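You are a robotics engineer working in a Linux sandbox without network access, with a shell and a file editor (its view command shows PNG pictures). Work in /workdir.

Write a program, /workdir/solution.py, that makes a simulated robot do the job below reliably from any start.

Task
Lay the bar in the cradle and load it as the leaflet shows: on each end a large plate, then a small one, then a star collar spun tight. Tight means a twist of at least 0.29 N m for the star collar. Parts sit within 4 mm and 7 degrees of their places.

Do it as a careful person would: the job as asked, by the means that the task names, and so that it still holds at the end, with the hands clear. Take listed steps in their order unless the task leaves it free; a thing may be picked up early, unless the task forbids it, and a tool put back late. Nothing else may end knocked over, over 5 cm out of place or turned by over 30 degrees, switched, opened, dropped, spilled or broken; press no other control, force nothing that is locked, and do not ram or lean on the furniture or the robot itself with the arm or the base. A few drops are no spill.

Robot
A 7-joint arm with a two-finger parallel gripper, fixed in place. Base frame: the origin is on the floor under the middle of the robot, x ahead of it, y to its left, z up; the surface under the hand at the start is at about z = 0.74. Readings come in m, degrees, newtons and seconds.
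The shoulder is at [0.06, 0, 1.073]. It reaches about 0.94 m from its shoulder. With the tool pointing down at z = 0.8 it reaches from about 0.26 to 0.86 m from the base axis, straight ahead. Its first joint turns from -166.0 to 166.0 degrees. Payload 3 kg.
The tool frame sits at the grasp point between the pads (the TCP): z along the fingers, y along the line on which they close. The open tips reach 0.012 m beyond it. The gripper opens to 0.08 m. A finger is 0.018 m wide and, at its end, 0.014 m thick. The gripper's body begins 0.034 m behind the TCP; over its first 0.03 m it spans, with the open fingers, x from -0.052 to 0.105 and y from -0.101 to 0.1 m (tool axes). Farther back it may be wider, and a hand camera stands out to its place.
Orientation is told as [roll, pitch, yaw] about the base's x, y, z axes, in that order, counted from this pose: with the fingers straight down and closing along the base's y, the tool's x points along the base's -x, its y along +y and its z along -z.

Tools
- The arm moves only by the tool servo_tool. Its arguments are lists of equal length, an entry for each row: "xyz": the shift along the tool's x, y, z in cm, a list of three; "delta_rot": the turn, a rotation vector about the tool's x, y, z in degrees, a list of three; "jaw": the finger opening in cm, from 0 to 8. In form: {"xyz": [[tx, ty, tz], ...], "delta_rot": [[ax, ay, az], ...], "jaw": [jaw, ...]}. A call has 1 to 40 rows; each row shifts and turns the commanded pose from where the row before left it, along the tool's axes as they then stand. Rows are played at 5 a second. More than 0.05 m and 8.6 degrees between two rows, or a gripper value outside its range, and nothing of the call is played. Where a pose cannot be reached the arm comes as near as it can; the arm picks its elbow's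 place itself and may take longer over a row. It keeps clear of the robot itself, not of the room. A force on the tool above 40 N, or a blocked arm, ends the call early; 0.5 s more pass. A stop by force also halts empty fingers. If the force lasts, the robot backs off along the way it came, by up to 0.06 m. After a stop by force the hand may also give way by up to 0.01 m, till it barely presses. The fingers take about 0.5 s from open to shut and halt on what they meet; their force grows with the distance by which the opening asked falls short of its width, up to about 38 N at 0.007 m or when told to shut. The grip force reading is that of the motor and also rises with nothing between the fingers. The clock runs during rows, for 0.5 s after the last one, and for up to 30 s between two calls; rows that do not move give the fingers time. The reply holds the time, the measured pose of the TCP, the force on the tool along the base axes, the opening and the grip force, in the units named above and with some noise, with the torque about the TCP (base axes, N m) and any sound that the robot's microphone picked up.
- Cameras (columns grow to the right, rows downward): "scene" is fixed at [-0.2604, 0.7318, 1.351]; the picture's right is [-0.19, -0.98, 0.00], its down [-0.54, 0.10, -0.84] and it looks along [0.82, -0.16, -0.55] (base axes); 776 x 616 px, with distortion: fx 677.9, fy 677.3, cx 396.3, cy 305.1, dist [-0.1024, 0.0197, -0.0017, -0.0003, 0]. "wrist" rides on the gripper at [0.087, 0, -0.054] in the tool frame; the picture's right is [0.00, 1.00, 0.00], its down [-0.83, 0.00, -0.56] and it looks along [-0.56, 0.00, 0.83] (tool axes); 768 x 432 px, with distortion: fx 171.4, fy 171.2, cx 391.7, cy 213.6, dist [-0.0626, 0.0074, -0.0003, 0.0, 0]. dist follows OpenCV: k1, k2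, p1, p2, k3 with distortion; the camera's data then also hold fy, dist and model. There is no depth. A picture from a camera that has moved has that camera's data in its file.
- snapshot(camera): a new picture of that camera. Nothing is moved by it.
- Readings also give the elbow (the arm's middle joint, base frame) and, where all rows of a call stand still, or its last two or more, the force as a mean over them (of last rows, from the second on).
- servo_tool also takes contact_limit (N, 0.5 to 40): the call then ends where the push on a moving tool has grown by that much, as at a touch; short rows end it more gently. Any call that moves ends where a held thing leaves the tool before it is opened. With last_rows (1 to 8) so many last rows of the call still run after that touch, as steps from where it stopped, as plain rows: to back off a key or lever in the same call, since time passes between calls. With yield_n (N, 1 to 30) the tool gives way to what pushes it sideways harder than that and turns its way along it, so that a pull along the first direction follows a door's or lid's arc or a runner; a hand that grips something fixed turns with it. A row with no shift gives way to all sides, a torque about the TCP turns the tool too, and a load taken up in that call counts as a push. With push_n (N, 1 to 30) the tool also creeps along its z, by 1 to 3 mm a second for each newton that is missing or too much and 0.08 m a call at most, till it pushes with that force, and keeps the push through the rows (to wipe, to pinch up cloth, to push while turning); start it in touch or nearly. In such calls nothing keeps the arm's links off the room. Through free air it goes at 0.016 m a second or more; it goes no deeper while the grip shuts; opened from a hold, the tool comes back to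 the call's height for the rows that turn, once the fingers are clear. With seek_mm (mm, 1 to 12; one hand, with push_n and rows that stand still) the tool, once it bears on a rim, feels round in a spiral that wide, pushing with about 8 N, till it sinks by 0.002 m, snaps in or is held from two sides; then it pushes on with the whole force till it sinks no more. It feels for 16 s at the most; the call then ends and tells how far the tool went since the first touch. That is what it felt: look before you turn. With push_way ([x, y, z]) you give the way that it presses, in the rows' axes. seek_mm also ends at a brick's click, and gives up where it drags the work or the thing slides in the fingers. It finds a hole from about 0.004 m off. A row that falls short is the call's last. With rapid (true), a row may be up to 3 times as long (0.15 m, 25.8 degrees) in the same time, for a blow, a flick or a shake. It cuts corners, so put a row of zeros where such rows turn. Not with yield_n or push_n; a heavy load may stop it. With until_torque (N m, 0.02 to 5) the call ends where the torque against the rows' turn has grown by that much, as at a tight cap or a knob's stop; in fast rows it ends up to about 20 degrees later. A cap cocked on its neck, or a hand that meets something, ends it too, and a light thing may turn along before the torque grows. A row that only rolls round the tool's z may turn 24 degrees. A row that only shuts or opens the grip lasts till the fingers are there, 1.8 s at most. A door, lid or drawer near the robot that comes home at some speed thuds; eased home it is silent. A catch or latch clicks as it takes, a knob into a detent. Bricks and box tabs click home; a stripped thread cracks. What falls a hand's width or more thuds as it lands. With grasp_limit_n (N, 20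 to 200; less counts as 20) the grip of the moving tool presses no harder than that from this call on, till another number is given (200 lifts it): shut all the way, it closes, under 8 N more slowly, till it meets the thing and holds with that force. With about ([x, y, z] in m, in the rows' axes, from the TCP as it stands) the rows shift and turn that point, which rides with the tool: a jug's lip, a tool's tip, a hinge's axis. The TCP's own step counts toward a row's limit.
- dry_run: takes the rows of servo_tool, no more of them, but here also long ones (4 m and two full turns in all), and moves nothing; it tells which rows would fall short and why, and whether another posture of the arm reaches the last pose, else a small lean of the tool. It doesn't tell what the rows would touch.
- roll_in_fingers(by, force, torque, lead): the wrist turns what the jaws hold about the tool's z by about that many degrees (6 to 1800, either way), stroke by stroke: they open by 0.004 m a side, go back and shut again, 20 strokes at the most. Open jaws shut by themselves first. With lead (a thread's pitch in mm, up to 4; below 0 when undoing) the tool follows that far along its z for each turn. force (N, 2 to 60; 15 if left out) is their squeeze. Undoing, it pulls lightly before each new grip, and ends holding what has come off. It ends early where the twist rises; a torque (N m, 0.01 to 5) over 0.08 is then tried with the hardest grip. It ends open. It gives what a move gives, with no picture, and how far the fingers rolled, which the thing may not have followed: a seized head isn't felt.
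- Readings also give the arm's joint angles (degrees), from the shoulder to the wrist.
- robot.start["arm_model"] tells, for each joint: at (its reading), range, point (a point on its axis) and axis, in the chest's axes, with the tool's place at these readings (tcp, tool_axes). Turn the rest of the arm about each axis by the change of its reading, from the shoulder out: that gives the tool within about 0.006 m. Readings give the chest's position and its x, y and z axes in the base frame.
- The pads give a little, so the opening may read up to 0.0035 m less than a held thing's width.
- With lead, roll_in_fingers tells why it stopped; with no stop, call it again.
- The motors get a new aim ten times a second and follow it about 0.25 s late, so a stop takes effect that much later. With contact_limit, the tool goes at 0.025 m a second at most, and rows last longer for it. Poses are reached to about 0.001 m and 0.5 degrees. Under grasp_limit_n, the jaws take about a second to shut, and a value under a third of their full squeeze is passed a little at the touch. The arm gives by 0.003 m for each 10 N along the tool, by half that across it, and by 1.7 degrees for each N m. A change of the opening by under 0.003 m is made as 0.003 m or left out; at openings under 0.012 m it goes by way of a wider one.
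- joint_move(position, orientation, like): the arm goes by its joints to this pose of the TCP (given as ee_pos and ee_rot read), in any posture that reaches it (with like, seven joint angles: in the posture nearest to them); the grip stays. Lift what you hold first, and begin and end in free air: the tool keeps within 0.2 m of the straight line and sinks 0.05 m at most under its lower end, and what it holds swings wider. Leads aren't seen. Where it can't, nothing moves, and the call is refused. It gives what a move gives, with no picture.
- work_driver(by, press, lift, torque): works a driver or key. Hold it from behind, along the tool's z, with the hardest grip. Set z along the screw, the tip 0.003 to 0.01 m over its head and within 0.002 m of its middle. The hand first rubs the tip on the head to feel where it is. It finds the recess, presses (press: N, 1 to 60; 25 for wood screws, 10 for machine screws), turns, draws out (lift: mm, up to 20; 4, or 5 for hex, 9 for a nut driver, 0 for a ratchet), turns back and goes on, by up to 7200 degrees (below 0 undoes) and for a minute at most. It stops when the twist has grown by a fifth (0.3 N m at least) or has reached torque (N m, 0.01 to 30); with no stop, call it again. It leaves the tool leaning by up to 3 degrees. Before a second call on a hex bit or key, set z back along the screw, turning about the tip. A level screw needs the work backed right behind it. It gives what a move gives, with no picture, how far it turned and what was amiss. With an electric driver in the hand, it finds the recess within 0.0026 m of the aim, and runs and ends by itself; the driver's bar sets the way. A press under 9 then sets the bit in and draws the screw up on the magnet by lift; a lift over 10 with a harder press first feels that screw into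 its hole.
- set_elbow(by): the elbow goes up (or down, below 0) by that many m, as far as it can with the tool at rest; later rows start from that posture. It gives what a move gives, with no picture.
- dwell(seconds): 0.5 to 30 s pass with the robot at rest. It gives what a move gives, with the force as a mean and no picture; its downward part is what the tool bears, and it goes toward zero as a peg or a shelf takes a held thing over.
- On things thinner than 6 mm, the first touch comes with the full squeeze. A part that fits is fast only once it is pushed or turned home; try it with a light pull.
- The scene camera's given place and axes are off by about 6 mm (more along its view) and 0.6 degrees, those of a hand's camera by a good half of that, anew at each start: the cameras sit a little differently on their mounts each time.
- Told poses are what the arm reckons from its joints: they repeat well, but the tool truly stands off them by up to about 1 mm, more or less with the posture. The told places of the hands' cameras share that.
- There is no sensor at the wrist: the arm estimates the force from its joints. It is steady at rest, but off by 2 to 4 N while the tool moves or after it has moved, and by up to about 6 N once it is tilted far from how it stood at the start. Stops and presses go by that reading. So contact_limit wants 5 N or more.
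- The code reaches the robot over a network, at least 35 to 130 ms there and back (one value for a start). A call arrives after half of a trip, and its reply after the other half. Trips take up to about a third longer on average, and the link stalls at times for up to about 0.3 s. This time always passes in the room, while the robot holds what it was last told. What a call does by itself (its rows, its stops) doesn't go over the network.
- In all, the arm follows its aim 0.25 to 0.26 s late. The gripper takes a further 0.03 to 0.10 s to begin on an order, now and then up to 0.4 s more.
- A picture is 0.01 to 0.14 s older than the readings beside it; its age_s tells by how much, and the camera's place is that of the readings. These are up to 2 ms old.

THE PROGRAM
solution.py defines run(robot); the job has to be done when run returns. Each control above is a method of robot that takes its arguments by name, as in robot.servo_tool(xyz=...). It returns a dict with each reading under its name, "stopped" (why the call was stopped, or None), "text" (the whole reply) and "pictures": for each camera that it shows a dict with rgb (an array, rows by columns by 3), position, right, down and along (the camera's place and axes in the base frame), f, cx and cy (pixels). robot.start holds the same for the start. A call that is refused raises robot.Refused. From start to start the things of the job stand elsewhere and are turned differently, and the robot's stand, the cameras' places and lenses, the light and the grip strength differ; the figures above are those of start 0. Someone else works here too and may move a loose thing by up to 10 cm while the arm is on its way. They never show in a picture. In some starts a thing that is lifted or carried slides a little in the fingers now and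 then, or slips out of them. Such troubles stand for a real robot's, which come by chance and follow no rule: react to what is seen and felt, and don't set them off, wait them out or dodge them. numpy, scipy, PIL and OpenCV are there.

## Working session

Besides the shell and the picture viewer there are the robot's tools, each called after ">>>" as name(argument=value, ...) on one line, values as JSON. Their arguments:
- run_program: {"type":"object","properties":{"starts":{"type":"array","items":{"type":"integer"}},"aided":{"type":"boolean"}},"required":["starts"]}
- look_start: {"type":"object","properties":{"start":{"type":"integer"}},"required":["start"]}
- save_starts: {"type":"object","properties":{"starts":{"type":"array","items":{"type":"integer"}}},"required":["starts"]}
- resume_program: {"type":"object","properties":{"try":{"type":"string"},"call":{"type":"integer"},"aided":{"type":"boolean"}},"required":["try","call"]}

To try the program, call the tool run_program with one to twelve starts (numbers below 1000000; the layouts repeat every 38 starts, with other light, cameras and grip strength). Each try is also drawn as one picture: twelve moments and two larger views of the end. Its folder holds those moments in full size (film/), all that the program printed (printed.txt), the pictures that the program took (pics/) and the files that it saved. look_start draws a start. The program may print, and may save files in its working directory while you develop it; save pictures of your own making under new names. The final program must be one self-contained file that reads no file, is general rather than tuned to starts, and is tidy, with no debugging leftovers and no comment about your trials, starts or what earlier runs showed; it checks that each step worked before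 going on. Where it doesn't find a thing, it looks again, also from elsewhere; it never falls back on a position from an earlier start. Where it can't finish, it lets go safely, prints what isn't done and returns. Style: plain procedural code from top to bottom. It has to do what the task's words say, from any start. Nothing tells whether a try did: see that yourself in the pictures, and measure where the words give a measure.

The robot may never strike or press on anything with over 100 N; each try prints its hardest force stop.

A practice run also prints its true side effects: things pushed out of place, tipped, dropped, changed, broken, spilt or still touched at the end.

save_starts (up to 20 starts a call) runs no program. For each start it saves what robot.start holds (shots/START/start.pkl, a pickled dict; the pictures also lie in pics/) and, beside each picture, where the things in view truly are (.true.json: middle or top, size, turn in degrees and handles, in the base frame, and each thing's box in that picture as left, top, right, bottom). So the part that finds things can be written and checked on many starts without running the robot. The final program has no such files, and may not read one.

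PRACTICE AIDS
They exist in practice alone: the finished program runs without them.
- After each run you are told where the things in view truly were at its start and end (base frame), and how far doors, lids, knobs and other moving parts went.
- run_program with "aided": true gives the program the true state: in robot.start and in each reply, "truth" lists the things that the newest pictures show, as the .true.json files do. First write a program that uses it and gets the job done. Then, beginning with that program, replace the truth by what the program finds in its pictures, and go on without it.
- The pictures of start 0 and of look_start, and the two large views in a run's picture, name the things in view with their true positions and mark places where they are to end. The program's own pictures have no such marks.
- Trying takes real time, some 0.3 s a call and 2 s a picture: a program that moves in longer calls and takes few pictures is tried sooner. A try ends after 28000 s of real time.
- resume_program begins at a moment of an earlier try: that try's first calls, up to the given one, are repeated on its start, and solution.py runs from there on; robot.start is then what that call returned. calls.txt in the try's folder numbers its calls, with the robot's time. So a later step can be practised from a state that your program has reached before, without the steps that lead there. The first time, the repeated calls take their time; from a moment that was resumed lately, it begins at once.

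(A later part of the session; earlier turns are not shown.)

```bash
cd /workdir && wc -l src/*.py && cat build.sh && cat src/a_head.py src/b_models.py
```

```text
   85 src/a_head.py
   31 src/b_models.py
  203 src/c_vision.py
  118 src/d_motion.py
  124 src/e_scene.py
  333 src/f_job.py
  894 total
#!/bin/bash
# build.sh [dev [experiment.py]]
cd /workdir; cat src/*.py > solution.py
[ -n "$2" ] && cat $2 >> solution.py
[ -n "$1" ] && cat tools/dev.py >> solution.py
python -m py_compile solution.py && wc -l solution.py
"""Lay the dumbbell bar in its cradle, load the plates and spin the star collars tight."""
from types import SimpleNamespace

import cv2
import numpy as np
from scipy.ndimage import map_coordinates
from scipy.optimize import least_squares
from scipy.spatial.transform import Rotation

AXIS, ACROSS, UP = np.eye(3)
SIDES = (-1, 1)
TOOL_DOWN = np.diag([-1.0, 1.0, -1.0])
SHOULDER = np.array([0.06, 0.0, 1.073])
TABLE = 0.74
BAR_HEIGHT = 0.8245
HOVER = 0.895


class Trouble(Exception):
    """A step did not work."""


# ---------------------------------------------------------------- geometry

def unit(v):
    return np.asarray(v, float) / np.linalg.norm(v)


def rotation(degrees):
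    return Rotation.from_rotvec(degrees, degrees=True).as_matrix()


def turn(axis, degrees):
    return rotation(unit(axis) * degrees)


def swing(a, b):
    """The smallest turn from direction a to direction b, as a rotation vector in degrees."""
    axis = np.cross(a, b)
    size = np.linalg.norm(axis)
    return axis / max(size, 1e-9) * np.degrees(np.arctan2(size, a @ b))


def level(degrees):
    return np.array([np.cos(np.radians(degrees)), np.sin(np.radians(degrees)), 0.0])


def heading(v):
    return np.degrees(np.arctan2(v[1], v[0]))


def wrap(degrees, period=360):
    return (degrees + period / 2) % period - period / 2


def bearing(p):
    return heading(p - SHOULDER)


def reach(p):
    return np.linalg.norm((p - SHOULDER)[..., :2], axis=-1)


def at_height(p, z):
    return np.array([p[0], p[1], z])


def pointing_down(yaw):
    """The tool's attitude with the fingers down and the camera looking toward this heading."""
    return turn(UP, yaw) @ TOOL_DOWN


def box(x0, x1, y0, y1, z0, z1):
    return np.array([[x, y, z] for x in (x0, x1) for y in (y0, y1) for z in (z0, z1)])


def lathe(radius, x0, x1, bevel=0.0):
    rings = [(x0, radius - bevel), (x1, radius - bevel)] + [(x0 + bevel, radius), (x1 - bevel, radius)] * (bevel > 0)
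    return np.array([[x, *(r * level(a)[:2])] for x, r in rings for a in np.arange(0, 360, 7.5)])


def placed(solids, p, R=np.eye(3)):
    return [(material, p + corners @ R.T) for material, corners in solids]


# ---------------------------------------------------------------- shapes
# A shape is a list of convex solids, each with its material. Its x runs along the bar or the bore.

PRONG = ((0.0147, 0.07), (0.024, 0.07), (0.024, 0.096), (0.019, 0.096), (0.0147, 0.089))
LOBE = [(0, 0)] + [(0.0231 + 0.003 * np.cos(np.radians(6 * a))) * level(a)[:2] for a in range(-30, 31, 5)]
CRADLE = ([("green", box(-0.065, 0.065, -0.08, 0.08, 0, 0.0102))]
          + [("green", box(s * 0.042, s * 0.0537, -0.024, 0.024, 0.01, 0.07)) for s in SIDES]
          + [("green", np.array([[s * x, t * y, z] for x in (0.042, 0.0537) for y, z in PRONG]))
             for s in SIDES for t in SIDES])
BAR = ([("black", lathe(0.0139, -0.0558, 0.0558))]
       + [("chrome", lathe(0.0218, s * 0.0558, s * 0.0612)) for s in SIDES]
       + [("chrome", lathe(0.0118, s * 0.0612, s * 0.1078)) for s in SIDES])
LARGE = [("teal", lathe(0.046, -0.0065, 0.0065, bevel=0.0015))]
SMALL = [("orange", lathe(0.036, -0.0058, 0.0058, bevel=0.0015))]
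COLLAR = ([("chrome", np.array([[x, y, z] for x in (-0.0062, 0.0062) for y, z in LOBE]) @ turn(AXIS, a))
           for a in range(0, 360, 60)] + [("chrome", lathe(0.0175, -0.009, 0.009))])
STAND = ([("wood", box(-0.08, 0.08, -0.045, 0.045, 0, 0.006))]
         + [("wood", box(x - 0.003, x + 0.003, -0.04, 0.04, 0.006, 0.022))
            for x in (-0.062, -0.042, -0.0095, 0.0092, 0.039, 0.0645)])
HAND = [box(-0.02, 0.02, -0.1, 0.1, -0.05, -0.034), box(-0.032, 0.032, -0.1, 0.1, -0.1, -0.05),
        box(0.02, 0.105, -0.03, 0.03, -0.1, -0.034), box(-0.055, 0.055, -0.055, 0.055, -0.27, -0.064)]
PADS = np.array([[-0.0006, s * 0.0455, 0.0026] for s in SIDES])
HEADINGS = [turn(UP, a) for a in range(0, 360, 10)]

# Where the parts stand in a stand, how far from the bar's middle they belong, and the thread's pitch.
SLOTS = {"large plate": np.array([-0.052, 0, 0.054]), "small plate": np.array([0, 0, 0.044]),
         "collar": np.array([0.052, 0, 0.032])}
SEATS = {"large plate": 0.0675, "small plate": 0.08, "collar": 0.0945}
PITCH = 0.002
TIGHT = 0.29
TRIES = [(0, 0.0003)] * 2 + [(r * level(a))[:2] for r in (0.0022, 0.004) for a in range(90, 450, 60)]
```

```bash
cd /workdir && cat src/c_vision.py src/d_motion.py
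```

```text
# ---------------------------------------------------------------- seeing

def ramp(x, zero, one):
    return np.clip((x - zero) / (one - zero), 0, 1)


def make_view(picture, shift=np.zeros(3)):
    """A picture with its camera, moved by shift along its own axes, and a map of each material's colour."""
    rgb = picture["rgb"].astype(np.float32) + 4
    grey = rgb.mean(2)
    low, high = np.percentile(grey, [55, 90])
    rgb /= np.median(rgb[(grey >= low) & (grey <= high)], 0)
    log = np.log(cv2.GaussianBlur(rgb, (0, 0), 0.9))
    red, blue, light = log[..., 0] - log[..., 1], log[..., 2] - log[..., 1], log[..., 1]
    neutral = ramp(blue, -0.13, -0.07) * ramp(red, 0.11, 0.06)
    maps = {
        "teal": ramp(red, -0.2, -0.32),
        "orange": ramp(red, 0.26, 0.36),
        "green": ramp(red, -0.05, -0.1) * ramp(red, -0.32, -0.22) * ramp(light, -0.1, -0.25),
        "black": ramp(light, -0.55, -0.8) * ramp(red, -0.12, -0.07) * neutral,
        "wood": ramp(blue, -0.07, -0.13) * ramp(red, 0.36, 0.26) * ramp(light, -0.25, -0.45),
    }
    axes = np.array([picture["right"], picture["down"], picture["along"]])
    return {"eye": np.array(picture["position"]) + shift @ axes, "axes": axes, "picture": picture, "maps": maps,
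            "rgb": cv2.GaussianBlur(rgb, (0, 0), 0.6), "last_row": 325 if picture["f"] < 400 else grey.shape[0],
            "fingers": []}


def project(view, points):
    lens = view["picture"]
    q = (points - view["eye"]) @ view["axes"].T
    depth = np.maximum(q[..., 2], 1e-3)
    x, y = q[..., 0] / depth, q[..., 1] / depth
    k1, k2, p1, p2, k3 = lens["dist"]
    r2 = x * x + y * y
    gain = 1 + r2 * (k1 + r2 * (k2 + r2 * k3))
    pixels = np.stack([lens["f"] * (x * gain + 2 * p1 * x * y + p2 * (r2 + 2 * x * x)) + lens["cx"],
                       lens["fy"] * (y * gain + p1 * (r2 + 2 * y * y) + 2 * p2 * x * y) + lens["cy"]], -1)
    return np.where((r2 < 7)[..., None], pixels, -1.0)


def in_view(view, pixels):
    return (pixels > 1).all(-1) & (pixels < [view["rgb"].shape[1] - 2, view["last_row"] - 2]).all(-1)


def sample(image, pixels):
    return map_coordinates(image, [pixels[..., 1], pixels[..., 0]], order=1, mode="nearest")


def camera_shift(pictures, p, R):
    """How far the wrist camera is off its told place, from where the open pads show. p, R: the last tool pose."""
    grey = np.max([g / np.median(g) for g in (picture["rgb"].mean(2) for picture in pictures)], 0)
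    seen = []
    for left in (260, 395):
        part = cv2.GaussianBlur(grey, (0, 0), 0.6)[240:325, left:left + 135]
        square = np.ones((5, 5))
        dark = cv2.morphologyEx((part < 0.62).astype(np.uint8), cv2.MORPH_OPEN, square)
        count, labels, stats, _ = cv2.connectedComponentsWithStats(dark)
        if count < 2:
            raise Trouble("the finger pads do not show")
        pad = labels == 1 + stats[1:, cv2.CC_STAT_AREA].argmax()
        black, white = np.median(part[pad]), np.maximum(cv2.dilate(part, square), 0.7)
        weight = cv2.dilate(pad.astype(np.uint8), square) * ramp((part - black) / (white - black), 0.7, 0.3)
        rows, columns = np.indices(part.shape)
        seen += [left + np.average(columns, weights=weight), 240 + np.average(rows, weights=weight)]
    view = make_view(pictures[-1])
    return least_squares(lambda shift: project(view, p + PADS @ R.T - shift @ view["axes"]).ravel() - seen,
                         np.zeros(3), x_scale=1e-3).x


def silhouettes(view, solids):
    """For each solid in front of the camera: its material, rim corners, their flat image, and its distance."""
    found = []
    for material, corners in solids:
        q = (corners - view["eye"]) @ view["axes"].T
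        if q[:, 2].min() > 0.01:
            flat = view["picture"]["f"] * q[:, :2] / q[:, 2:]
            ring = cv2.convexHull(flat.astype(np.float32), returnPoints=False).ravel()
            ring = np.append(ring, ring[0])
            found.append((material, corners[ring], flat[ring], np.linalg.norm(q.mean(0))))
    return found


def outline(view, solids, others=()):
    """Points on the visible rim of the solids, with their pixel normals, material by material."""
    own = silhouettes(view, solids)
    covers = own + silhouettes(view, list(others) + view["fingers"])
    found = []
    for material, corners, flat, _ in own:
        run = np.append(0, np.cumsum(np.linalg.norm(np.diff(flat, axis=0), axis=1)))
        marks = np.linspace(0, run[-1], int(np.clip(run[-1] / 2.5, 12, 150)), endpoint=False) + 0.3
        points, ahead = (np.stack([np.interp(m, run, c) for c in corners.T], 1) for m in (marks, marks + 0.05))
        q = (points - view["eye"]) @ view["axes"].T
        spots = view["picture"]["f"] * q[:, :2] / q[:, 2:]
        pixels = project(view, points)
        keep = in_view(view, pixels) & (points[:, 2] > TABLE + 0.004)
        low, high = flat.min(0), flat.max(0)
        for other, _, rim, distance in covers:
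            if rim is not flat and (rim.min(0) < high).all() and (rim.max(0) > low).all():
                side = np.diff(rim, axis=0)
                inward = np.stack([-side[:, 1], side[:, 0]], 1) / (np.linalg.norm(side, axis=1)[:, None] + 1e-9)
                covered = (spots @ inward.T - (rim[:-1] * inward).sum(1)).min(1) > -1.0
                keep &= ~(covered & ((other == material) | (distance < np.linalg.norm(q, axis=1))))
        tangent = project(view, ahead) - pixels
        normal = np.stack([tangent[:, 1], -tangent[:, 0]], 1) / (np.linalg.norm(tangent, axis=1)[:, None] + 1e-12)
        found.append((material, points[keep], normal[keep]))
    return found


def edge_offsets(view, material, pixels, normals, span):
    """How far along each normal the material's edge lies, and how clear that edge is."""
    steps = np.arange(-span - 3, span + 3.01, 0.5)
    line = pixels[:, None] + steps[None, :, None] * normals[:, None]
    colour = np.stack([sample(view["rgb"][..., k], line) for k in range(3)], -1)
    slope = np.linalg.norm(colour[:, 7:-5] - colour[:, 5:-7], axis=-1)
    clear = np.zeros_like(slope)
    clear[:, 1:-1] = (slope[:, 1:-1] >= slope[:, :-2]) & (slope[:, 1:-1] > slope[:, 2:])
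    clear *= ramp(slope, 0.015, 0.08)
    if material in view["maps"]:
        member = sample(view["maps"][material], line)
        clear *= np.maximum(member[:, :-12], member[:, 2:-10]) * (1 - 0.8 * member[:, 12:])
    best = (clear * (0.2 + slope) * np.exp(-0.7 * (steps[6:-6] / span) ** 2)).argmax(1).clip(1, slope.shape[1] - 2)
    a, b, c = (slope[np.arange(len(best)), best + k] for k in (-1, 0, 1))
    fine = np.clip(0.25 * (a - c) / np.minimum(a - 2 * b + c, -1e-6), -0.25, 0.25)
    return steps[6:-6][best] + fine, clear[np.arange(len(best)), best]


def fit(views, shape, p, R, freedom, others=(), spans=(10, 8, 6, 4, 3, 2, 2)):
    """Move a shape onto the edges in the views. Gives the share of its rim that was seen there, and its pose.

    freedom is the doubt in the first guess along (mm) and about (degrees) the shape's own axes."""
    scale = np.array(freedom, float) * np.repeat([0.001, np.pi / 180], 3)
    state, share = np.zeros(6), 0.0
    for span in spans:
        slopes, errors, weights = [np.zeros((0, 6))], [[]], [[]]
        for view in views:
            for material, points, normals in outline(view, placed(shape, p, R), others):
                pixels = project(view, points)
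                offset, clear = edge_offsets(view, material, pixels, normals, span)
                moves = list(R.T) + [np.cross(axis, points - p) for axis in R.T]
                slopes.append(np.stack([((project(view, points + 1e-5 * m) - pixels) * normals).sum(1) / 1e-5
                                        for m in moves], 1) * scale)
                errors.append(offset)
                weights.append(clear)
        slopes, errors, weights = (np.concatenate(x) for x in (slopes, errors, weights))
        if len(errors) < 10:
            return 0.0, p, R
        step = np.zeros(6)
        for spread in np.geomspace(span, 0.25 * span, 6):
            w = weights / (1 + ((errors - slopes @ step) / spread) ** 2) ** 2
            step = np.linalg.solve(slopes.T @ (slopes * w[:, None]) + 4 * np.eye(6),
                                   slopes.T @ (w * errors) - 4 * state)
        state += step
        p, R = p + R @ (step * scale)[:3], R @ Rotation.from_rotvec((step * scale)[3:]).as_matrix()
        share = np.mean((weights > 0.25) & (abs(errors - slopes @ step) < 1.0))
    return share, p, R


def contrast(view, shape, spots, R):
    """For each spot: the sum over the shape's rim of its colour just inside less just outside, and the count."""
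    middle = spots.mean(0)
    margin = max(2.0, 0.005 * view["picture"]["f"] / np.linalg.norm(middle - view["eye"]))
    total, count = np.zeros(len(spots)), 0
    for material, points, normals in outline(view, placed(shape, middle, R)):
        if material in view["maps"]:
            pixels = project(view, spots[:, None] + points[::3] - middle)
            inside, outside = (sample(view["maps"][material], pixels + s * margin * normals[::3]) for s in SIDES)
            total, count = total + (inside - outside).sum(1), count + pixels.shape[1]
    return total, count


def search(views, shape, centre, radius, attitudes, count=4):
    """The likeliest poses of a shape about a centre and at its height, by colour alone, best first."""
    size = np.ptp(shape[0][1], axis=0).max()
    steps = np.arange(-radius - size, radius + size, 0.006)
    grid = centre + np.stack(np.meshgrid(steps, steps, [0.0]), -1)[:, :, 0]
    pixels = [project(view, grid) for view in views]
    seen = np.array([in_view(view, px) for view, px in zip(views, pixels)])
    colour = np.array([sample(view["maps"][shape[0][0]], px) for view, px in zip(views, pixels)])
    agreed = ((colour * seen).sum(0) / np.maximum(seen.sum(0), min(2, len(views)))) ** 2
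    rough = cv2.GaussianBlur(agreed, (0, 0), 2.5) - cv2.GaussianBlur(agreed, (0, 0), size / 0.012)
    rough[(np.linalg.norm(grid - centre, axis=-1) > radius) | (reach(grid) > 0.93)] = -1
    found = []
    for _ in range(count):
        distance = np.linalg.norm(grid - grid.reshape(-1, 3)[rough.argmax()], axis=-1)
        spots, scores = grid[distance < 0.5 * size], []
        for R in attitudes:
            totals, counts = zip(*(contrast(view, shape, spots, R) for view in views))
            scores.append(sum(totals) / max(sum(counts), 15))
        k, n = np.unravel_index(np.argmax(scores), np.shape(scores))
        rough[(distance < 0.4 * size) | (np.linalg.norm(grid - spots[n], axis=-1) < 0.7 * size)] = -1
        found.append((scores[k][n], spots[n], attitudes[k]))
    found.sort(key=lambda f: -f[0])
    return [f for i, f in enumerate(found) if all(np.linalg.norm(f[1] - g[1]) > 0.7 * size for g in found[:i])]


def find(views, shape, centre, radius, attitudes=HEADINGS, count=4):
    """Poses of a shape that stands on the table, found by colour and borne out by its edges, best first."""
    found = [fit(views, shape, p, R, (6, 6, 0.01, 0.01, 0.01, 6), spans=(6, 5, 4, 3, 2, 2))
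             for score, p, R in search(views, shape, centre, radius, attitudes, count) if score > 0.2]
    return sorted((f for f in found if f[0] > 0.35), key=lambda f: -f[0])


# ---------------------------------------------------------------- moving
# A pose is a pair of a point and a rotation matrix. The scene maps names to things, each with its shape,
# its pose (p, R) and what it is on: a stand, the cradle, the hand, or None for the table.

def tool_pose(reading):
    R = Rotation.from_euler("xyz", reading["ee_rot"], degrees=True).as_matrix() @ TOOL_DOWN
    return np.array(reading["ee_pos"]), R


def shifted(pose, by):
    return pose[0] + by, pose[1]


def move(arm, *poses, jaw=None, step=0.03, rest=0, **options):
    """Go through the poses in straight lines, then rest. False where the arm was stopped or fell short."""
    arm.jaw = arm.jaw if jaw is None else jaw
    (p, R), rows = arm.aim, []
    for goal, attitude in poses:
        angle = np.degrees(Rotation.from_matrix(R.T @ attitude).magnitude())
        for left in range(int(max(np.linalg.norm(goal - p) / step, angle / 7.6)) + 1, 0, -1):
            shift = np.round(100 * R.T @ (goal - p) / left, 2)
            spin = np.round(Rotation.from_matrix(R.T @ attitude).as_rotvec(degrees=True) / left, 2)
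            rows.append((shift.tolist(), spin.tolist()))
            p, R = p + R @ shift / 100, R @ rotation(spin)
    rows += [([0, 0, 0], [0, 0, 0])] * rest
    arm.aim = p, R
    for first in range(0, len(rows), 40):
        xyz, spins = map(list, zip(*rows[first:first + 40]))
        arm.reading = arm.robot.servo_tool(xyz=xyz, delta_rot=spins, jaw=[100 * arm.jaw] * len(xyz), **options)
        if arm.reading["stopped"] or "out of reach" in arm.reading["text"]:
            arm.aim = tool_pose(arm.reading)
            return False
    return True


def grip(arm, opening):
    move(arm, jaw=opening, rest=2)
    return arm.reading["width"]


def settle(arm, pose, **options):
    """Go to a pose in free air and take out what the readings show to be left over."""
    for _ in range(2):
        arrived = move(arm, pose, rest=1, **options)
        arm.aim = tool_pose(arm.reading)
        if not arrived:
            return False
    return True


def shortfall(arm, pose, direction):
    return (pose[0] - tool_pose(arm.reading)[0]) @ direction


def wrist_room(pose):
    """What is left of the arm's stretch (m) at a pose, and the roll of the wrist (degrees) there."""
    p, R = pose
    x, y, z = (SHOULDER - p + 0.207 * R[:, 2]) @ R
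    return 0.708 - np.hypot(z, np.hypot(x, y) - 0.088), 45 + wrap(heading((x, y)) - 45)


def corners_of(scene, but=()):
    return np.vstack([t.p + corners @ t.R.T for name, t in scene.items() if t.on != "hand" and name not in but
                      for _, corners in t.shape] + [np.zeros(3)])


def clearance(points, pose, bodies):
    """The least gap between bodies that ride with the tool, each taken as a box, and the points or the table."""
    p, R = pose
    local = (points - p) @ R
    gaps = [np.linalg.norm(local - local.clip(body.min(0), body.max(0)), axis=1).min() for body in bodies]
    return min(gaps + [(p[2] + body @ R[2]).min() - TABLE for body in bodies])


def choose(scene, name, grips):
    """Of grips (cost, pose in the thing's own axes) the cheapest that is in reach and clear of other things."""
    thing, points = scene[name], corners_of(scene, but=[name])

    def merit(choice):
        cost, (p, R) = choice
        pose = thing.p + thing.R @ p, thing.R @ R
        stretch, roll = wrist_room(pose)
        fault = min(0, stretch + 0.004, (142 - abs(roll - 45)) / 1000, clearance(points, pose, HAND) - 0.006)
        return 1e4 * fault - cost - 0.02 * abs(roll - 20)

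    return max(grips, key=merit)[1]


def way(start, goal):
    """Poses from one to the other, with the wrist turning the way round that its joint allows."""
    ends = []
    for p, R in (start, goal):
        lean = swing(-UP, R[:, 2])
        yaw = heading(-rotation(-lean) @ R[:, 0])
        ends.append(np.array([*p, *lean, bearing(p) + 45 + wrap(yaw - bearing(p) - 45)]))
    change = ends[1] - ends[0]
    count = int(max(np.linalg.norm(change[:3]) / 0.028, np.linalg.norm(change[3:]) / 7)) + 2
    return [(x[:3], rotation(x[3:6]) @ pointing_down(x[6])) for x in np.linspace(*ends, count)]


def travel(arm, scene, goal, jaw=None):
    """Go to a pose by the lowest way that keeps the hand and its load clear of everything."""
    half = max(arm.reading["width"], jaw or 0) / 2 + 0.02
    bodies = HAND + [box(-0.01, 0.01, -half, half, -0.034, 0.012)]
    for thing in scene.values():
        if thing.on == "hand":
            bodies += [corners for _, corners in placed(thing.shape, *arm.hold)]
    points = corners_of(scene)
    wanted = min(0.015, clearance(points, arm.aim, bodies), clearance(points, goal, bodies)) - 0.002
    for lift in np.arange(0, 0.15, 0.02):
        poses = way(shifted(arm.aim, lift * UP), shifted(goal, lift * UP))
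        if min(clearance(points, pose, bodies) for pose in poses) > max(wanted, 0.004):
            break
    if not move(arm, *poses, goal, jaw=jaw, rest=1):
        raise Trouble(arm.reading["stopped"] or "the place is out of reach")
    arm.aim = tool_pose(arm.reading)
```

```bash
cd /workdir && cat src/e_scene.py
```

```text
# ---------------------------------------------------------------- keeping track of things

def look(arm):
    view = make_view(arm.robot.snapshot(camera="wrist")["pictures"]["wrist"], arm.shift)
    half = arm.reading["width"] / 2
    fingers = [("finger", box(-0.01, 0.01, s * half, s * (half + 0.018), -0.034, 0.012)) for s in SIDES]
    view["fingers"] = placed(fingers, *tool_pose(arm.reading))
    return view


def with_load(scene, base):
    return [base] + [name for name, thing in scene.items() if thing.on == base]


def joint_shape(scene, names):
    """The things as one shape, in the axes of the first."""
    first = scene[names[0]]
    return [solid for name in names
            for solid in placed(scene[name].shape, (scene[name].p - first.p) @ first.R, first.R.T @ scene[name].R)]


def put(scene, names, p, R):
    """Give the first thing this pose, and take the others along."""
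    origin, change = scene[names[0]].p, R @ scene[names[0]].R.T
    for name in names:
        scene[name].p = p + change @ (scene[name].p - origin)
        scene[name].R = Rotation.from_matrix(change @ scene[name].R).as_matrix()


def measure(views, scene, names, freedom, least=0.35, shifts=(0,), **options):
    """Fit things that move as one, and note their new pose if enough of their rim was seen."""
    others = [solid for name, t in scene.items() if name not in names for solid in placed(t.shape, t.p, t.R)]
    first, shape = scene[names[0]], joint_shape(scene, names)
    fits = [fit(views, shape, first.p + shift, first.R, freedom, others, **options) for shift in shifts]
    share, p, R = max(fits, key=lambda f: f[0] + 0.04 * (f is fits[0]))
    if share > least:
        put(scene, names, p, R)
    return share > least


def lookouts(centre):
    """Poses from which the wrist camera sees the table about a place, from three sides."""
    az = bearing(centre)
    middle = at_height(SHOULDER + level(az) * np.clip(reach(centre) - 0.12, 0.45, 0.68), 1.0)
    return [(middle + level(az + 90) * 0.1 * s, pointing_down(az + 50 * s)) for s in (-1, 0, 1)]


def look_round(arm, scene, centre):
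    views = []
    for pose in lookouts(centre):
        travel(arm, scene, pose)
        views.append(look(arm))
    return views


def locate(arm, scene, base, views=None):
    """Bring up to date the place of a thing on the table and its load. Where it has gone, look round for it."""
    names, thing = with_load(scene, base), scene[base]
    views = views or [look(arm)]
    if measure(views, scene, names, (4, 4, 0, 0, 0, 3), least=0.42):
        return views
    attitudes = [turn(UP, a) @ thing.R for a in range(-60, 61, 10)]
    found = find(views, joint_shape(scene, names), thing.p, 0.14, attitudes)
    if not found:
        views = look_round(arm, scene, thing.p)
        found = find(views, joint_shape(scene, names), thing.p, 0.25, attitudes, count=6)
    if not found:
        raise Trouble(f"the {base} was not found")
    put(scene, names, *found[0][1:])
    return views


def hover(arm, scene, name, grips, opening):
    """Hold the hand over a thing, freshly measured from there. Gives the pose in which to take it."""
    thing = scene[name]
    for _ in range(5):
        p, R = choose(scene, name, grips)
        above = at_height(thing.p + thing.R @ p, HOVER), thing.R @ R
        travel(arm, scene, above, jaw=opening)
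        views = locate(arm, scene, thing.on or name)
        if thing.on and not measure(views, scene, [name], (1, 3, 0, 5, 0, 2), spans=(6, 4, 3, 2, 2)):
            raise Trouble(f"the {name} is not in its place")
        if len(views) == 1 and np.linalg.norm((thing.p + thing.R @ p - above[0])[:2]) < 0.015:
            return thing.p + thing.R @ p, thing.R @ R
    raise Trouble(f"the {name} could not be pinned down")


def survey(arm):
    """Find the cradle, the bar and the two stands with their parts, and set the wrist camera right."""
    scene, pictures = {}, dict(arm.robot.start["pictures"])
    first = pictures["wrist"]
    for attempt in range(4):
        views = [make_view(picture) for picture in pictures.values()]
        score, centre, _ = search(views, CRADLE, np.array([0.4, 0.2, TABLE]), 0.8, HEADINGS[:18], count=6)[0]
        if score > 0.28:
            break
        p = at_height(arm.aim[0], 1.1)
        travel(arm, scene, (p, pointing_down(bearing(p) + 60 * (attempt - 1))))
        pictures = {camera: arm.robot.snapshot(camera=camera)["pictures"][camera] for camera in pictures}
    else:
        raise Trouble("the cradle was not found")
    pictures = [view["picture"] for view in look_round(arm, scene, centre)]
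    arm.shift = camera_shift([first] + pictures, *tool_pose(arm.reading))
    views = [make_view(picture, arm.shift) for picture in pictures]
    loaded = LARGE + placed(SMALL, SLOTS["small plate"] - SLOTS["large plate"]) + placed(STAND, -SLOTS["large plate"])
    for aside in (-0.12, 0.12, None):
        cradles = find(views, CRADLE, centre, 0.15, HEADINGS[:18])
        bars = find(views, BAR, at_height(centre, 0.762), 0.35, HEADINGS[:18], count=6)
        stands = find(views, loaded, centre + SLOTS["large plate"][2] * UP, 0.55)[:2]
        if cradles and bars and bars[0][0] > 0.45 and len(stands) == 2:
            break
        if aside is None:
            raise Trouble("the cradle, the bar and both stands were not all found")
        views = look_round(arm, scene, centre + aside * level(bearing(centre) + 90))
    scene["cradle"] = SimpleNamespace(shape=CRADLE, p=cradles[0][1], R=cradles[0][2], on=None)
    scene["bar"] = SimpleNamespace(shape=BAR, p=bars[0][1], R=bars[0][2], on=None)
    for side, (_, p, R) in zip(("right", "left"), sorted(stands, key=lambda stand: bearing(stand[1]))):
        p = p - R @ SLOTS["large plate"]
        scene[f"{side} stand"] = SimpleNamespace(shape=STAND, p=p, R=R, on=None)
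        for kind, shape in (("large plate", LARGE), ("small plate", SMALL), ("collar", COLLAR)):
            scene[f"{side} {kind}"] = SimpleNamespace(shape=shape, p=p + R @ SLOTS[kind], R=R, on=f"{side} stand")
    return scene
```

```bash
cd /workdir && cat src/f_job.py
```

```text
# ---------------------------------------------------------------- the steps of the job

def outward(scene, name):
    """The direction from the middle of the cradle to the end that a part belongs on."""
    u = scene["cradle"].R[:, 0]
    leftward = u * np.sign(u @ level(bearing(scene["cradle"].p) + 90))
    return leftward if name.startswith("left") else -leftward


def check_hold(arm, name):
    if arm.reading["width"] < 0.006:
        raise Trouble(f"the {name} slipped out of the fingers")


def draw_near(arm, scene, name):
    """Where a stand's collar is all but out of reach, draw the stand a little nearer by the plate in its slot."""
    stand = scene[name]
    excess = reach(stand.p + stand.R @ SLOTS["collar"]) - 0.835
    if excess > 0.003:
        pull = -min(0.032, 0.01 + 1.2 * excess) * stand.R[:, 0]
        move(arm, shifted(arm.aim, pull), shifted(arm.aim, 0.95 * pull), step=0.004, contact_limit=20)
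        put(scene, with_load(scene, name), stand.p + 0.95 * pull, stand.R)


def take(arm, scene, name, grips, opening, width, height):
    """Pick a thing up and lift its middle to this height."""
    thing = scene[name]
    if thing.on == "hand":
        return
    pose = hover(arm, scene, name, grips, opening)
    settle(arm, shifted(pose, 0.04 * UP), contact_limit=15)
    if not move(arm, pose, step=0.01, rest=1, contact_limit=15):
        raise Trouble(f"the fingers met something on their way to the {name}")
    p, R = tool_pose(arm.reading)
    if abs(grip(arm, 0) - width) > 0.005:
        raise Trouble(f"the fingers did not close on the {name}")
    axis = thing.R[:, 0] @ R
    squared = axis * (ACROSS if abs(axis[1]) > 0.7 else 1 - ACROSS)
    arm.hold = (thing.p - p) @ R * [1, 0, 1], rotation(swing(axis, unit(squared))) @ R.T @ thing.R
    stand, thing.on = thing.on, "hand"
    if stand and name.endswith("small plate"):
        draw_near(arm, scene, stand)
    move(arm, shifted(arm.aim, (height - thing.p[2]) * UP), step=0.015, rest=1)
    check_hold(arm, name)


def line_up(arm, scene, name, goal, freedom):
    """Carry the held thing to a pose by the cradle, and from there measure both in one picture."""
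    thing = scene[name]
    for _ in range(5):
        travel(arm, scene, goal())
        p, R = tool_pose(arm.reading)
        thing.p, thing.R = p + R @ arm.hold[0], R @ arm.hold[1]
        views = [look(arm)]
        if not measure(views, scene, [name], freedom, least=0.25, shifts=[-slid * UP for slid in (0, 0.005, 0.01)]):
            raise Trouble(f"the {name} does not show in the hand")
        arm.hold = (thing.p - p) @ R, R.T @ thing.R
        if len(locate(arm, scene, "cradle", views)) == 1 and np.linalg.norm(goal()[0] - p) < 0.012:
            return
    raise Trouble("the cradle could not be pinned down")


def holding(arm, centre, u, attitude):
    """The tool pose, near this attitude, that has the held thing's middle at centre and its axis along u."""
    axis = attitude @ arm.hold[1][:, 0]
    R = rotation(swing(axis * np.sign(axis @ u), u)) @ attitude
    return centre - R @ arm.hold[0], R


def square_cradle(arm, scene):
    """Turn the cradle so that the bar will lie across the arm, with the open fingers in its notches."""
    cradle = scene["cradle"]
    for _ in range(4):
        error = wrap(bearing(cradle.p) + 96 - heading(cradle.R[:, 0]), 180)
        if -14 < error < 8:
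            return
        tip = cradle.R.T @ level(bearing(cradle.p) - 90)
        yaw = bearing(cradle.p) + 6 - error - heading(cradle.R[:, 0])
        grips = [(lean, ((0.088 + 0.0004 * lean) * UP, turn(tip, lean) @ pointing_down(yaw)))
                 for lean in range(0, 17, 2)]
        p, R = hover(arm, scene, "cradle", grips, 0.08)
        error = wrap(bearing(cradle.p) + 96 - heading(cradle.R[:, 0]), 180)
        lean = rotation(swing(-UP, R[:, 2]))
        lag = 7 * np.sign(error)
        poses = [(p, lean @ turn(UP, a) @ lean.T @ R) for a in np.linspace(0, error + lag, int(abs(error) / 2.2) + 4)]
        settle(arm, shifted(poses[0], 0.035 * UP))
        if move(arm, poses[0], step=0.01, contact_limit=12):
            move(arm, *poses)
            turned = heading(arm.aim[1][:, 1]) - heading(R[:, 1]) - lag
            move(arm, (p, lean @ turn(UP, turned) @ lean.T @ R), step=0.002)
            put(scene, ["cradle"], cradle.p, turn(UP, turned) @ cradle.R)
        move(arm, (at_height(p, HOVER), arm.aim[1]), rest=1)
        locate(arm, scene, "cradle")
    raise Trouble("the cradle could not be turned")


def parking_place(scene, front):
    """A place for the cradle in easy reach, clear of the stands and behind the line front (a point, a direction)."""
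    start = scene["cradle"].p
    out, side = level(bearing(start)), level(bearing(start) + 90)
    back = np.cross(UP, front[1]) * np.sign(np.cross(UP, front[1]) @ out)
    slots = [scene[f"{end} stand"].p + scene[f"{end} stand"].R @ SLOTS["large plate"] for end in ("right", "left")]

    def cost(p):
        room = min(np.linalg.norm((p - slot)[:2]) for slot in slots)
        faults = [0.03 - (start - p) @ out, reach(p) - 0.68, 0.19 - room, 0.07 - (p - front[0]) @ back]
        return np.linalg.norm(p - start) + np.maximum(faults, 0) @ [2, 3, 5, 10]

    return min((start - 0.01 * a * out + 0.01 * b * side for a in range(13) for b in range(-5, 6)), key=cost)


def lay_bar(arm, scene, name):
    bar, cradle = scene[name], scene["cradle"]
    grips = [(abs(lean), (0.002 * UP, turn(AXIS, lean) @ pointing_down(yaw)))
             for lean in (0, -8, 8, -15, 15) for yaw in (0, 180)]
    take(arm, scene, name, grips, 0.048, 0.027, 0.865)

    def over(height, miss=0.0):
        u, seat = outward(scene, "left"), at_height(cradle.p, BAR_HEIGHT)
        attitudes = [turn(u, -lean) @ pointing_down(heading(u)) for lean in range(0, 31, 5)]
        attitude = next((R for R in attitudes if wrist_room((seat, R))[0] > 0.01), attitudes[-1])
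        return holding(arm, seat + miss * u + height * UP, u, attitude)

    for miss in (0, 0, 0.002, -0.002, 0.004, -0.004):
        line_up(arm, scene, name, lambda: over(0.04), (3, 0.3, 2, 0, 3, 0))
        settle(arm, over(0.04, miss))
        move(arm, over(-0.001, miss), step=0.005, rest=1, contact_limit=20)
        check_hold(arm, name)
        if shortfall(arm, over(0, miss), -UP) < 0.009:
            break
        move(arm, over(0.04, miss), rest=1)
    else:
        raise Trouble("the bar did not go into the cradle")
    bar.p, bar.R, bar.on = at_height(cradle.p, BAR_HEIGHT), cradle.R, "cradle"
    p, R = tool_pose(arm.reading)
    move(arm, (p + 0.001 * UP + parking_place(scene, arm.front) - cradle.p, R), step=0.008, rest=1)
    put(scene, with_load(scene, "cradle"), cradle.p + (tool_pose(arm.reading)[0] - p) * [1, 1, 0], cradle.R)
    grip(arm, 0.05)
    move(arm, (at_height(arm.aim[0], HOVER + 0.02), arm.aim[1]), rest=1)
    locate(arm, scene, "cradle")


def start_on_bar(arm, scene, name, attitude, front, inside, raised, freedom):
    """Bring the held part before its end of the bar and ease it on. Gives the tool pose with the part at inside."""
    def on_axis(distance, across=0.0, up=0.0):
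        u = outward(scene, name)
        return holding(arm, scene["bar"].p + distance * u + across * np.cross(UP, u) + up * UP, u, attitude)

    for miss in TRIES:
        line_up(arm, scene, name, lambda: on_axis(front, up=raised), freedom)
        settle(arm, on_axis(front, *miss))
        move(arm, on_axis(inside, *miss), step=0.003, rest=1)
        check_hold(arm, name)
        if shortfall(arm, on_axis(inside, *miss), -outward(scene, name)) < 0.0025:
            return on_axis(inside, *miss)
        move(arm, on_axis(front, *miss), step=0.005, rest=1)
    raise Trouble(f"the {name} did not go on the bar")


def let_go_on_bar(arm, scene, name, opening, distance):
    thing, u = scene[name], outward(scene, name)
    grip(arm, opening)
    thing.p, thing.on = scene["bar"].p + distance * u, "cradle"
    move(arm, (at_height(arm.aim[0], HOVER + 0.02), arm.aim[1]), rest=1)


def distance_out(arm, scene, name):
    """Look how far from the middle of the bar a part sits."""
    views = locate(arm, scene, "cradle")
    if not measure(views, scene, [name], (5, 0, 0, 8 * name.endswith("collar"), 0, 0), least=0.25):
        raise Trouble(f"the {name} is not on the bar")
    return (scene[name].p - scene["bar"].p) @ outward(scene, name)


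def load_plate(arm, scene, name):
    plate = scene[name]
    half, radius = plate.shape[0][1].max(0)[:2]
    grasp, seat = radius - 0.009, SEATS[name.split(" ", 1)[1]]
    attitudes = [(abs(lean) + 5 * abs(tilt), turn(AXIS, lean) @ turn(ACROSS, tilt) @ pointing_down(yaw))
                 for lean in range(-45, 46, 5) for tilt in (0, -4, 4) for yaw in (-90, 90)]
    take(arm, scene, name, [(cost, (-grasp * R[:, 2], R)) for cost, R in attitudes], 0.036, 2 * half - 0.001, BAR_HEIGHT)
    attitude = pointing_down(heading(outward(scene, "left")) - 90)
    pose = start_on_bar(arm, scene, name, attitude, 0.125, 0.108, 0, (0.3, 3, 3, 0, 0.5, 0.5))
    u, stop = outward(scene, name), seat + 0.0005 if plate.shape is LARGE else 0.099
    move(arm, shifted(pose, (stop - 0.108) * u), step=0.004, rest=1, contact_limit=15)
    reached = 0.108 + (tool_pose(arm.reading)[0] - pose[0]) @ u
    plate.R = scene["cradle"].R
    let_go_on_bar(arm, scene, name, 2 * half + 0.006, reached)
    for slack in (0.0025, 0.006, 0.006):
        distance = distance_out(arm, scene, name)
        if distance < seat + slack:
            return
        u = outward(scene, name)
        home = scene["bar"].p + (seat + half + 0.0105) * u + (grasp + 0.001) * UP, attitude
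        behind = shifted(home, (distance - seat + 0.011) * u)
        move(arm, (at_height(behind[0], HOVER), attitude), behind, jaw=0)
        move(arm, home, step=0.004, rest=1, contact_limit=15)
        move(arm, shifted(home, 0.008 * u), (at_height(home[0] + 0.008 * u, HOVER + 0.02), attitude), rest=1)
        plate.p = scene["bar"].p + seat * u
    raise Trouble(f"the {name} is not home")


def start_collar(arm, scene, name):
    """Put a collar on the bar and give it a first turn into the thread."""
    collar = scene[name]
    attitudes = [(tilt, roll, turn(AXIS, roll) @ turn(UP, yaw) @ turn(ACROSS, -tilt) @ pointing_down(0))
                 for tilt in (15, 20, 25) for roll in (0, -5, 5, -10, 10) for yaw in (0, 180)]
    grips = [(tilt + 4 * abs(roll), (-(0.0025 + 0.00035 * abs(roll)) * R[:, 2], R)) for tilt, roll, R in attitudes]
    take(arm, scene, name, grips, 0.07, 0.05, BAR_HEIGHT)
    u = outward(scene, name)
    upright = [holding(arm, u, u, pointing_down(heading(u) + yaw))[1] for yaw in (0, 180)]
    attitude = turn(u, 15) @ min(upright, key=lambda R: R[:, 2] @ u)
    p, R = start_on_bar(arm, scene, name, attitude, 0.128, 0.11, 0.05, (2, 0.5, 2, 5, 4, 1))
    u = outward(scene, name)
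    p, centre = p - 0.007 * u, p + R @ arm.hold[0]
    move(arm, (p, R), step=0.002)
    move(arm, *[(centre + turn(-u, a) @ (p - centre), turn(-u, a) @ R) for a in range(5, 31, 5)])
    collar.R = arm.aim[1] @ arm.hold[1]
    let_go_on_bar(arm, scene, name, 0.066, 0.1054)


def at_collar(scene, name, distance, angle, tilt=15, height=0.003):
    """The tool pose astride a collar, rolled by an angle about the bar in the sense that tightens."""
    u = outward(scene, name)
    roll = turn(-u, angle)
    return (scene["bar"].p + distance * u + roll @ UP * height,
            roll @ turn(np.cross(UP, u), tilt) @ pointing_down(heading(u) + 180))


def view_end(arm, scene, name):
    travel(arm, scene, at_collar(scene, name, 0.035, 0, tilt=0, height=0.085), jaw=0.066)


def stroke_range(scene, name):
    """The sixth of a turn, most nearly upright, through which the arm can roll the hand about a collar."""
    away = 1 if name.startswith("right") else -1
    far = next((a for a in range(30, 0, -2) if wrist_room(at_collar(scene, name, 0.11, away * a))[0] > 0.005), 0)
    return sorted((away * far, away * (far - 60)))


def stroke_collar(arm, scene, name, ends):
    """Turn a collar on by its flats, a sixth of a turn at most at a time, in strokes that end at these angles."""
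    collar, u = scene[name], outward(scene, name)
    low, _ = stroke_range(scene, name)
    flats = np.degrees(np.arctan2(-collar.R[2, 1], collar.R[:, 1] @ np.cross(UP, u))) + 30
    distance = max((collar.p - scene["bar"].p) @ u, SEATS["collar"])
    move(arm, shifted(at_collar(scene, name, distance + 0.01, 0), 0.07 * UP), jaw=0.066)
    if not settle(arm, at_collar(scene, name, distance + 0.0065, 0), contact_limit=15):
        raise Trouble(f"the fingers met something on their way to the {name}")
    for end in ends:
        angle = low + (flats - low + 1) % 60 - 1
        end = max(end, angle)
        move(arm, at_collar(scene, name, distance + 0.0065, angle))
        if not 0.043 < grip(arm, 0) < 0.054:
            raise Trouble(f"the fingers did not close on the {name}")
        distance = max(distance - PITCH * (end - angle) / 360, SEATS["collar"])
        move(arm, at_collar(scene, name, distance + 0.0065, end))
        flats = end + 30 * (arm.reading["width"] > 0.0487)
        grip(arm, 0.066)
        collar.p, collar.R = scene["bar"].p + distance * u, turn(-u, flats + 30) @ turn(UP, heading(u))
    move(arm, at_collar(scene, name, distance + 0.0065, 0),
         shifted(at_collar(scene, name, distance + 0.015, 0), 0.07 * UP))
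    return flats == ends[-1]


def wring_collar(arm, scene, name, angle, height):
    """Push down with one finger on a lobe and one on the far rim of the small plate, so that the bar cannot
    turn along. Gives the least twist (N m) that the push and the squeeze have put on the collar."""
    stack = [name.replace("collar", kind) for kind in SEATS]
    view_end(arm, scene, name)
    views = locate(arm, scene, "cradle")
    u = outward(scene, name)
    for part, seat in zip(stack, SEATS.values()):
        scene[part].p = scene["bar"].p + seat * u
    if not measure(views, scene, stack, (4, 2, 0, 0, 0, 0), least=0.25):
        raise Trouble(f"the {name} and its plates do not show on the bar")
    roll = turn(-u, angle)
    across, up = roll @ np.cross(UP, u), roll @ UP
    R = roll @ turn(UP, -9) @ turn(np.cross(UP, u), 20) @ pointing_down(heading(u) + 180)
    p = scene[name].p - 0.001 * u - 0.0055 * across + height * up
    move(arm, (p + 0.01 * u + 0.05 * up, R), (p + 0.01 * u + 0.022 * up, R), jaw=0.078)
    settle(arm, (p + 0.012 * up, R))
    move(arm, (p, R), step=0.005, rest=1)
    free, push = np.array(arm.reading["force"]), 0
    if 0.057 < grip(arm, 0) < 0.067:
        for depth in np.arange(0.002, 0.022, 0.002):
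            move(arm, (p - depth * up - 0.3 * depth * across, R), rest=1)
            push = max(push, (arm.reading["force"] - free) @ up)
            if push > 20 or shortfall(arm, (p, R), -up) < -0.01:
                break
        move(arm, tool_pose(arm.reading), rest=1)
    squeeze = arm.reading["grip_force"]
    grip(arm, 0.078)
    move(arm, (p + 0.01 * u + 0.05 * up, R))
    return 0.024 * push - 0.001 * squeeze


def spin_collar(arm, scene, name):
    """Run a collar down its thread to the plates, then wring it till it has borne the twist several times."""
    for batch in range(7):
        view_end(arm, scene, name)
        if distance_out(arm, scene, name) < SEATS["collar"] + 0.003 and batch >= 3:
            break
        stroke_collar(arm, scene, name, [stroke_range(scene, name)[1]] * 14)
    else:
        raise Trouble(f"the {name} does not run down to the plates")
    twists = []
    for height in (0.008, 0.009, 0.007, 0.01) * 2:
        low, high = stroke_range(scene, name)
        if stroke_collar(arm, scene, name, [high, high, low + 21]):
            twists.append(wring_collar(arm, scene, name, low + 30, height))
        if sum(twist > 1.3 * TIGHT for twist in twists) == 3:
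            break
    if sum(twist > TIGHT for twist in twists) < 2:
        raise Trouble(f"the {name} is not tight")


def run(robot):
    arm = SimpleNamespace(robot=robot, reading=robot.start, aim=tool_pose(robot.start), jaw=0.08,
                          shift=np.zeros(3), hold=None)
    scene = survey(arm)
    arm.front = scene["bar"].p, scene["bar"].R[:, 0]
    square_cradle(arm, scene)
    lay_bar(arm, scene, "bar")
    for kind in ("large plate", "small plate"):
        for side in ("right", "left"):
            load_plate(arm, scene, f"{side} {kind}")
    for side in ("right", "left"):
        start_collar(arm, scene, f"{side} collar")
        spin_collar(arm, scene, f"{side} collar")
    move(arm, (at_height(arm.aim[0], 1.0), arm.aim[1]))
```

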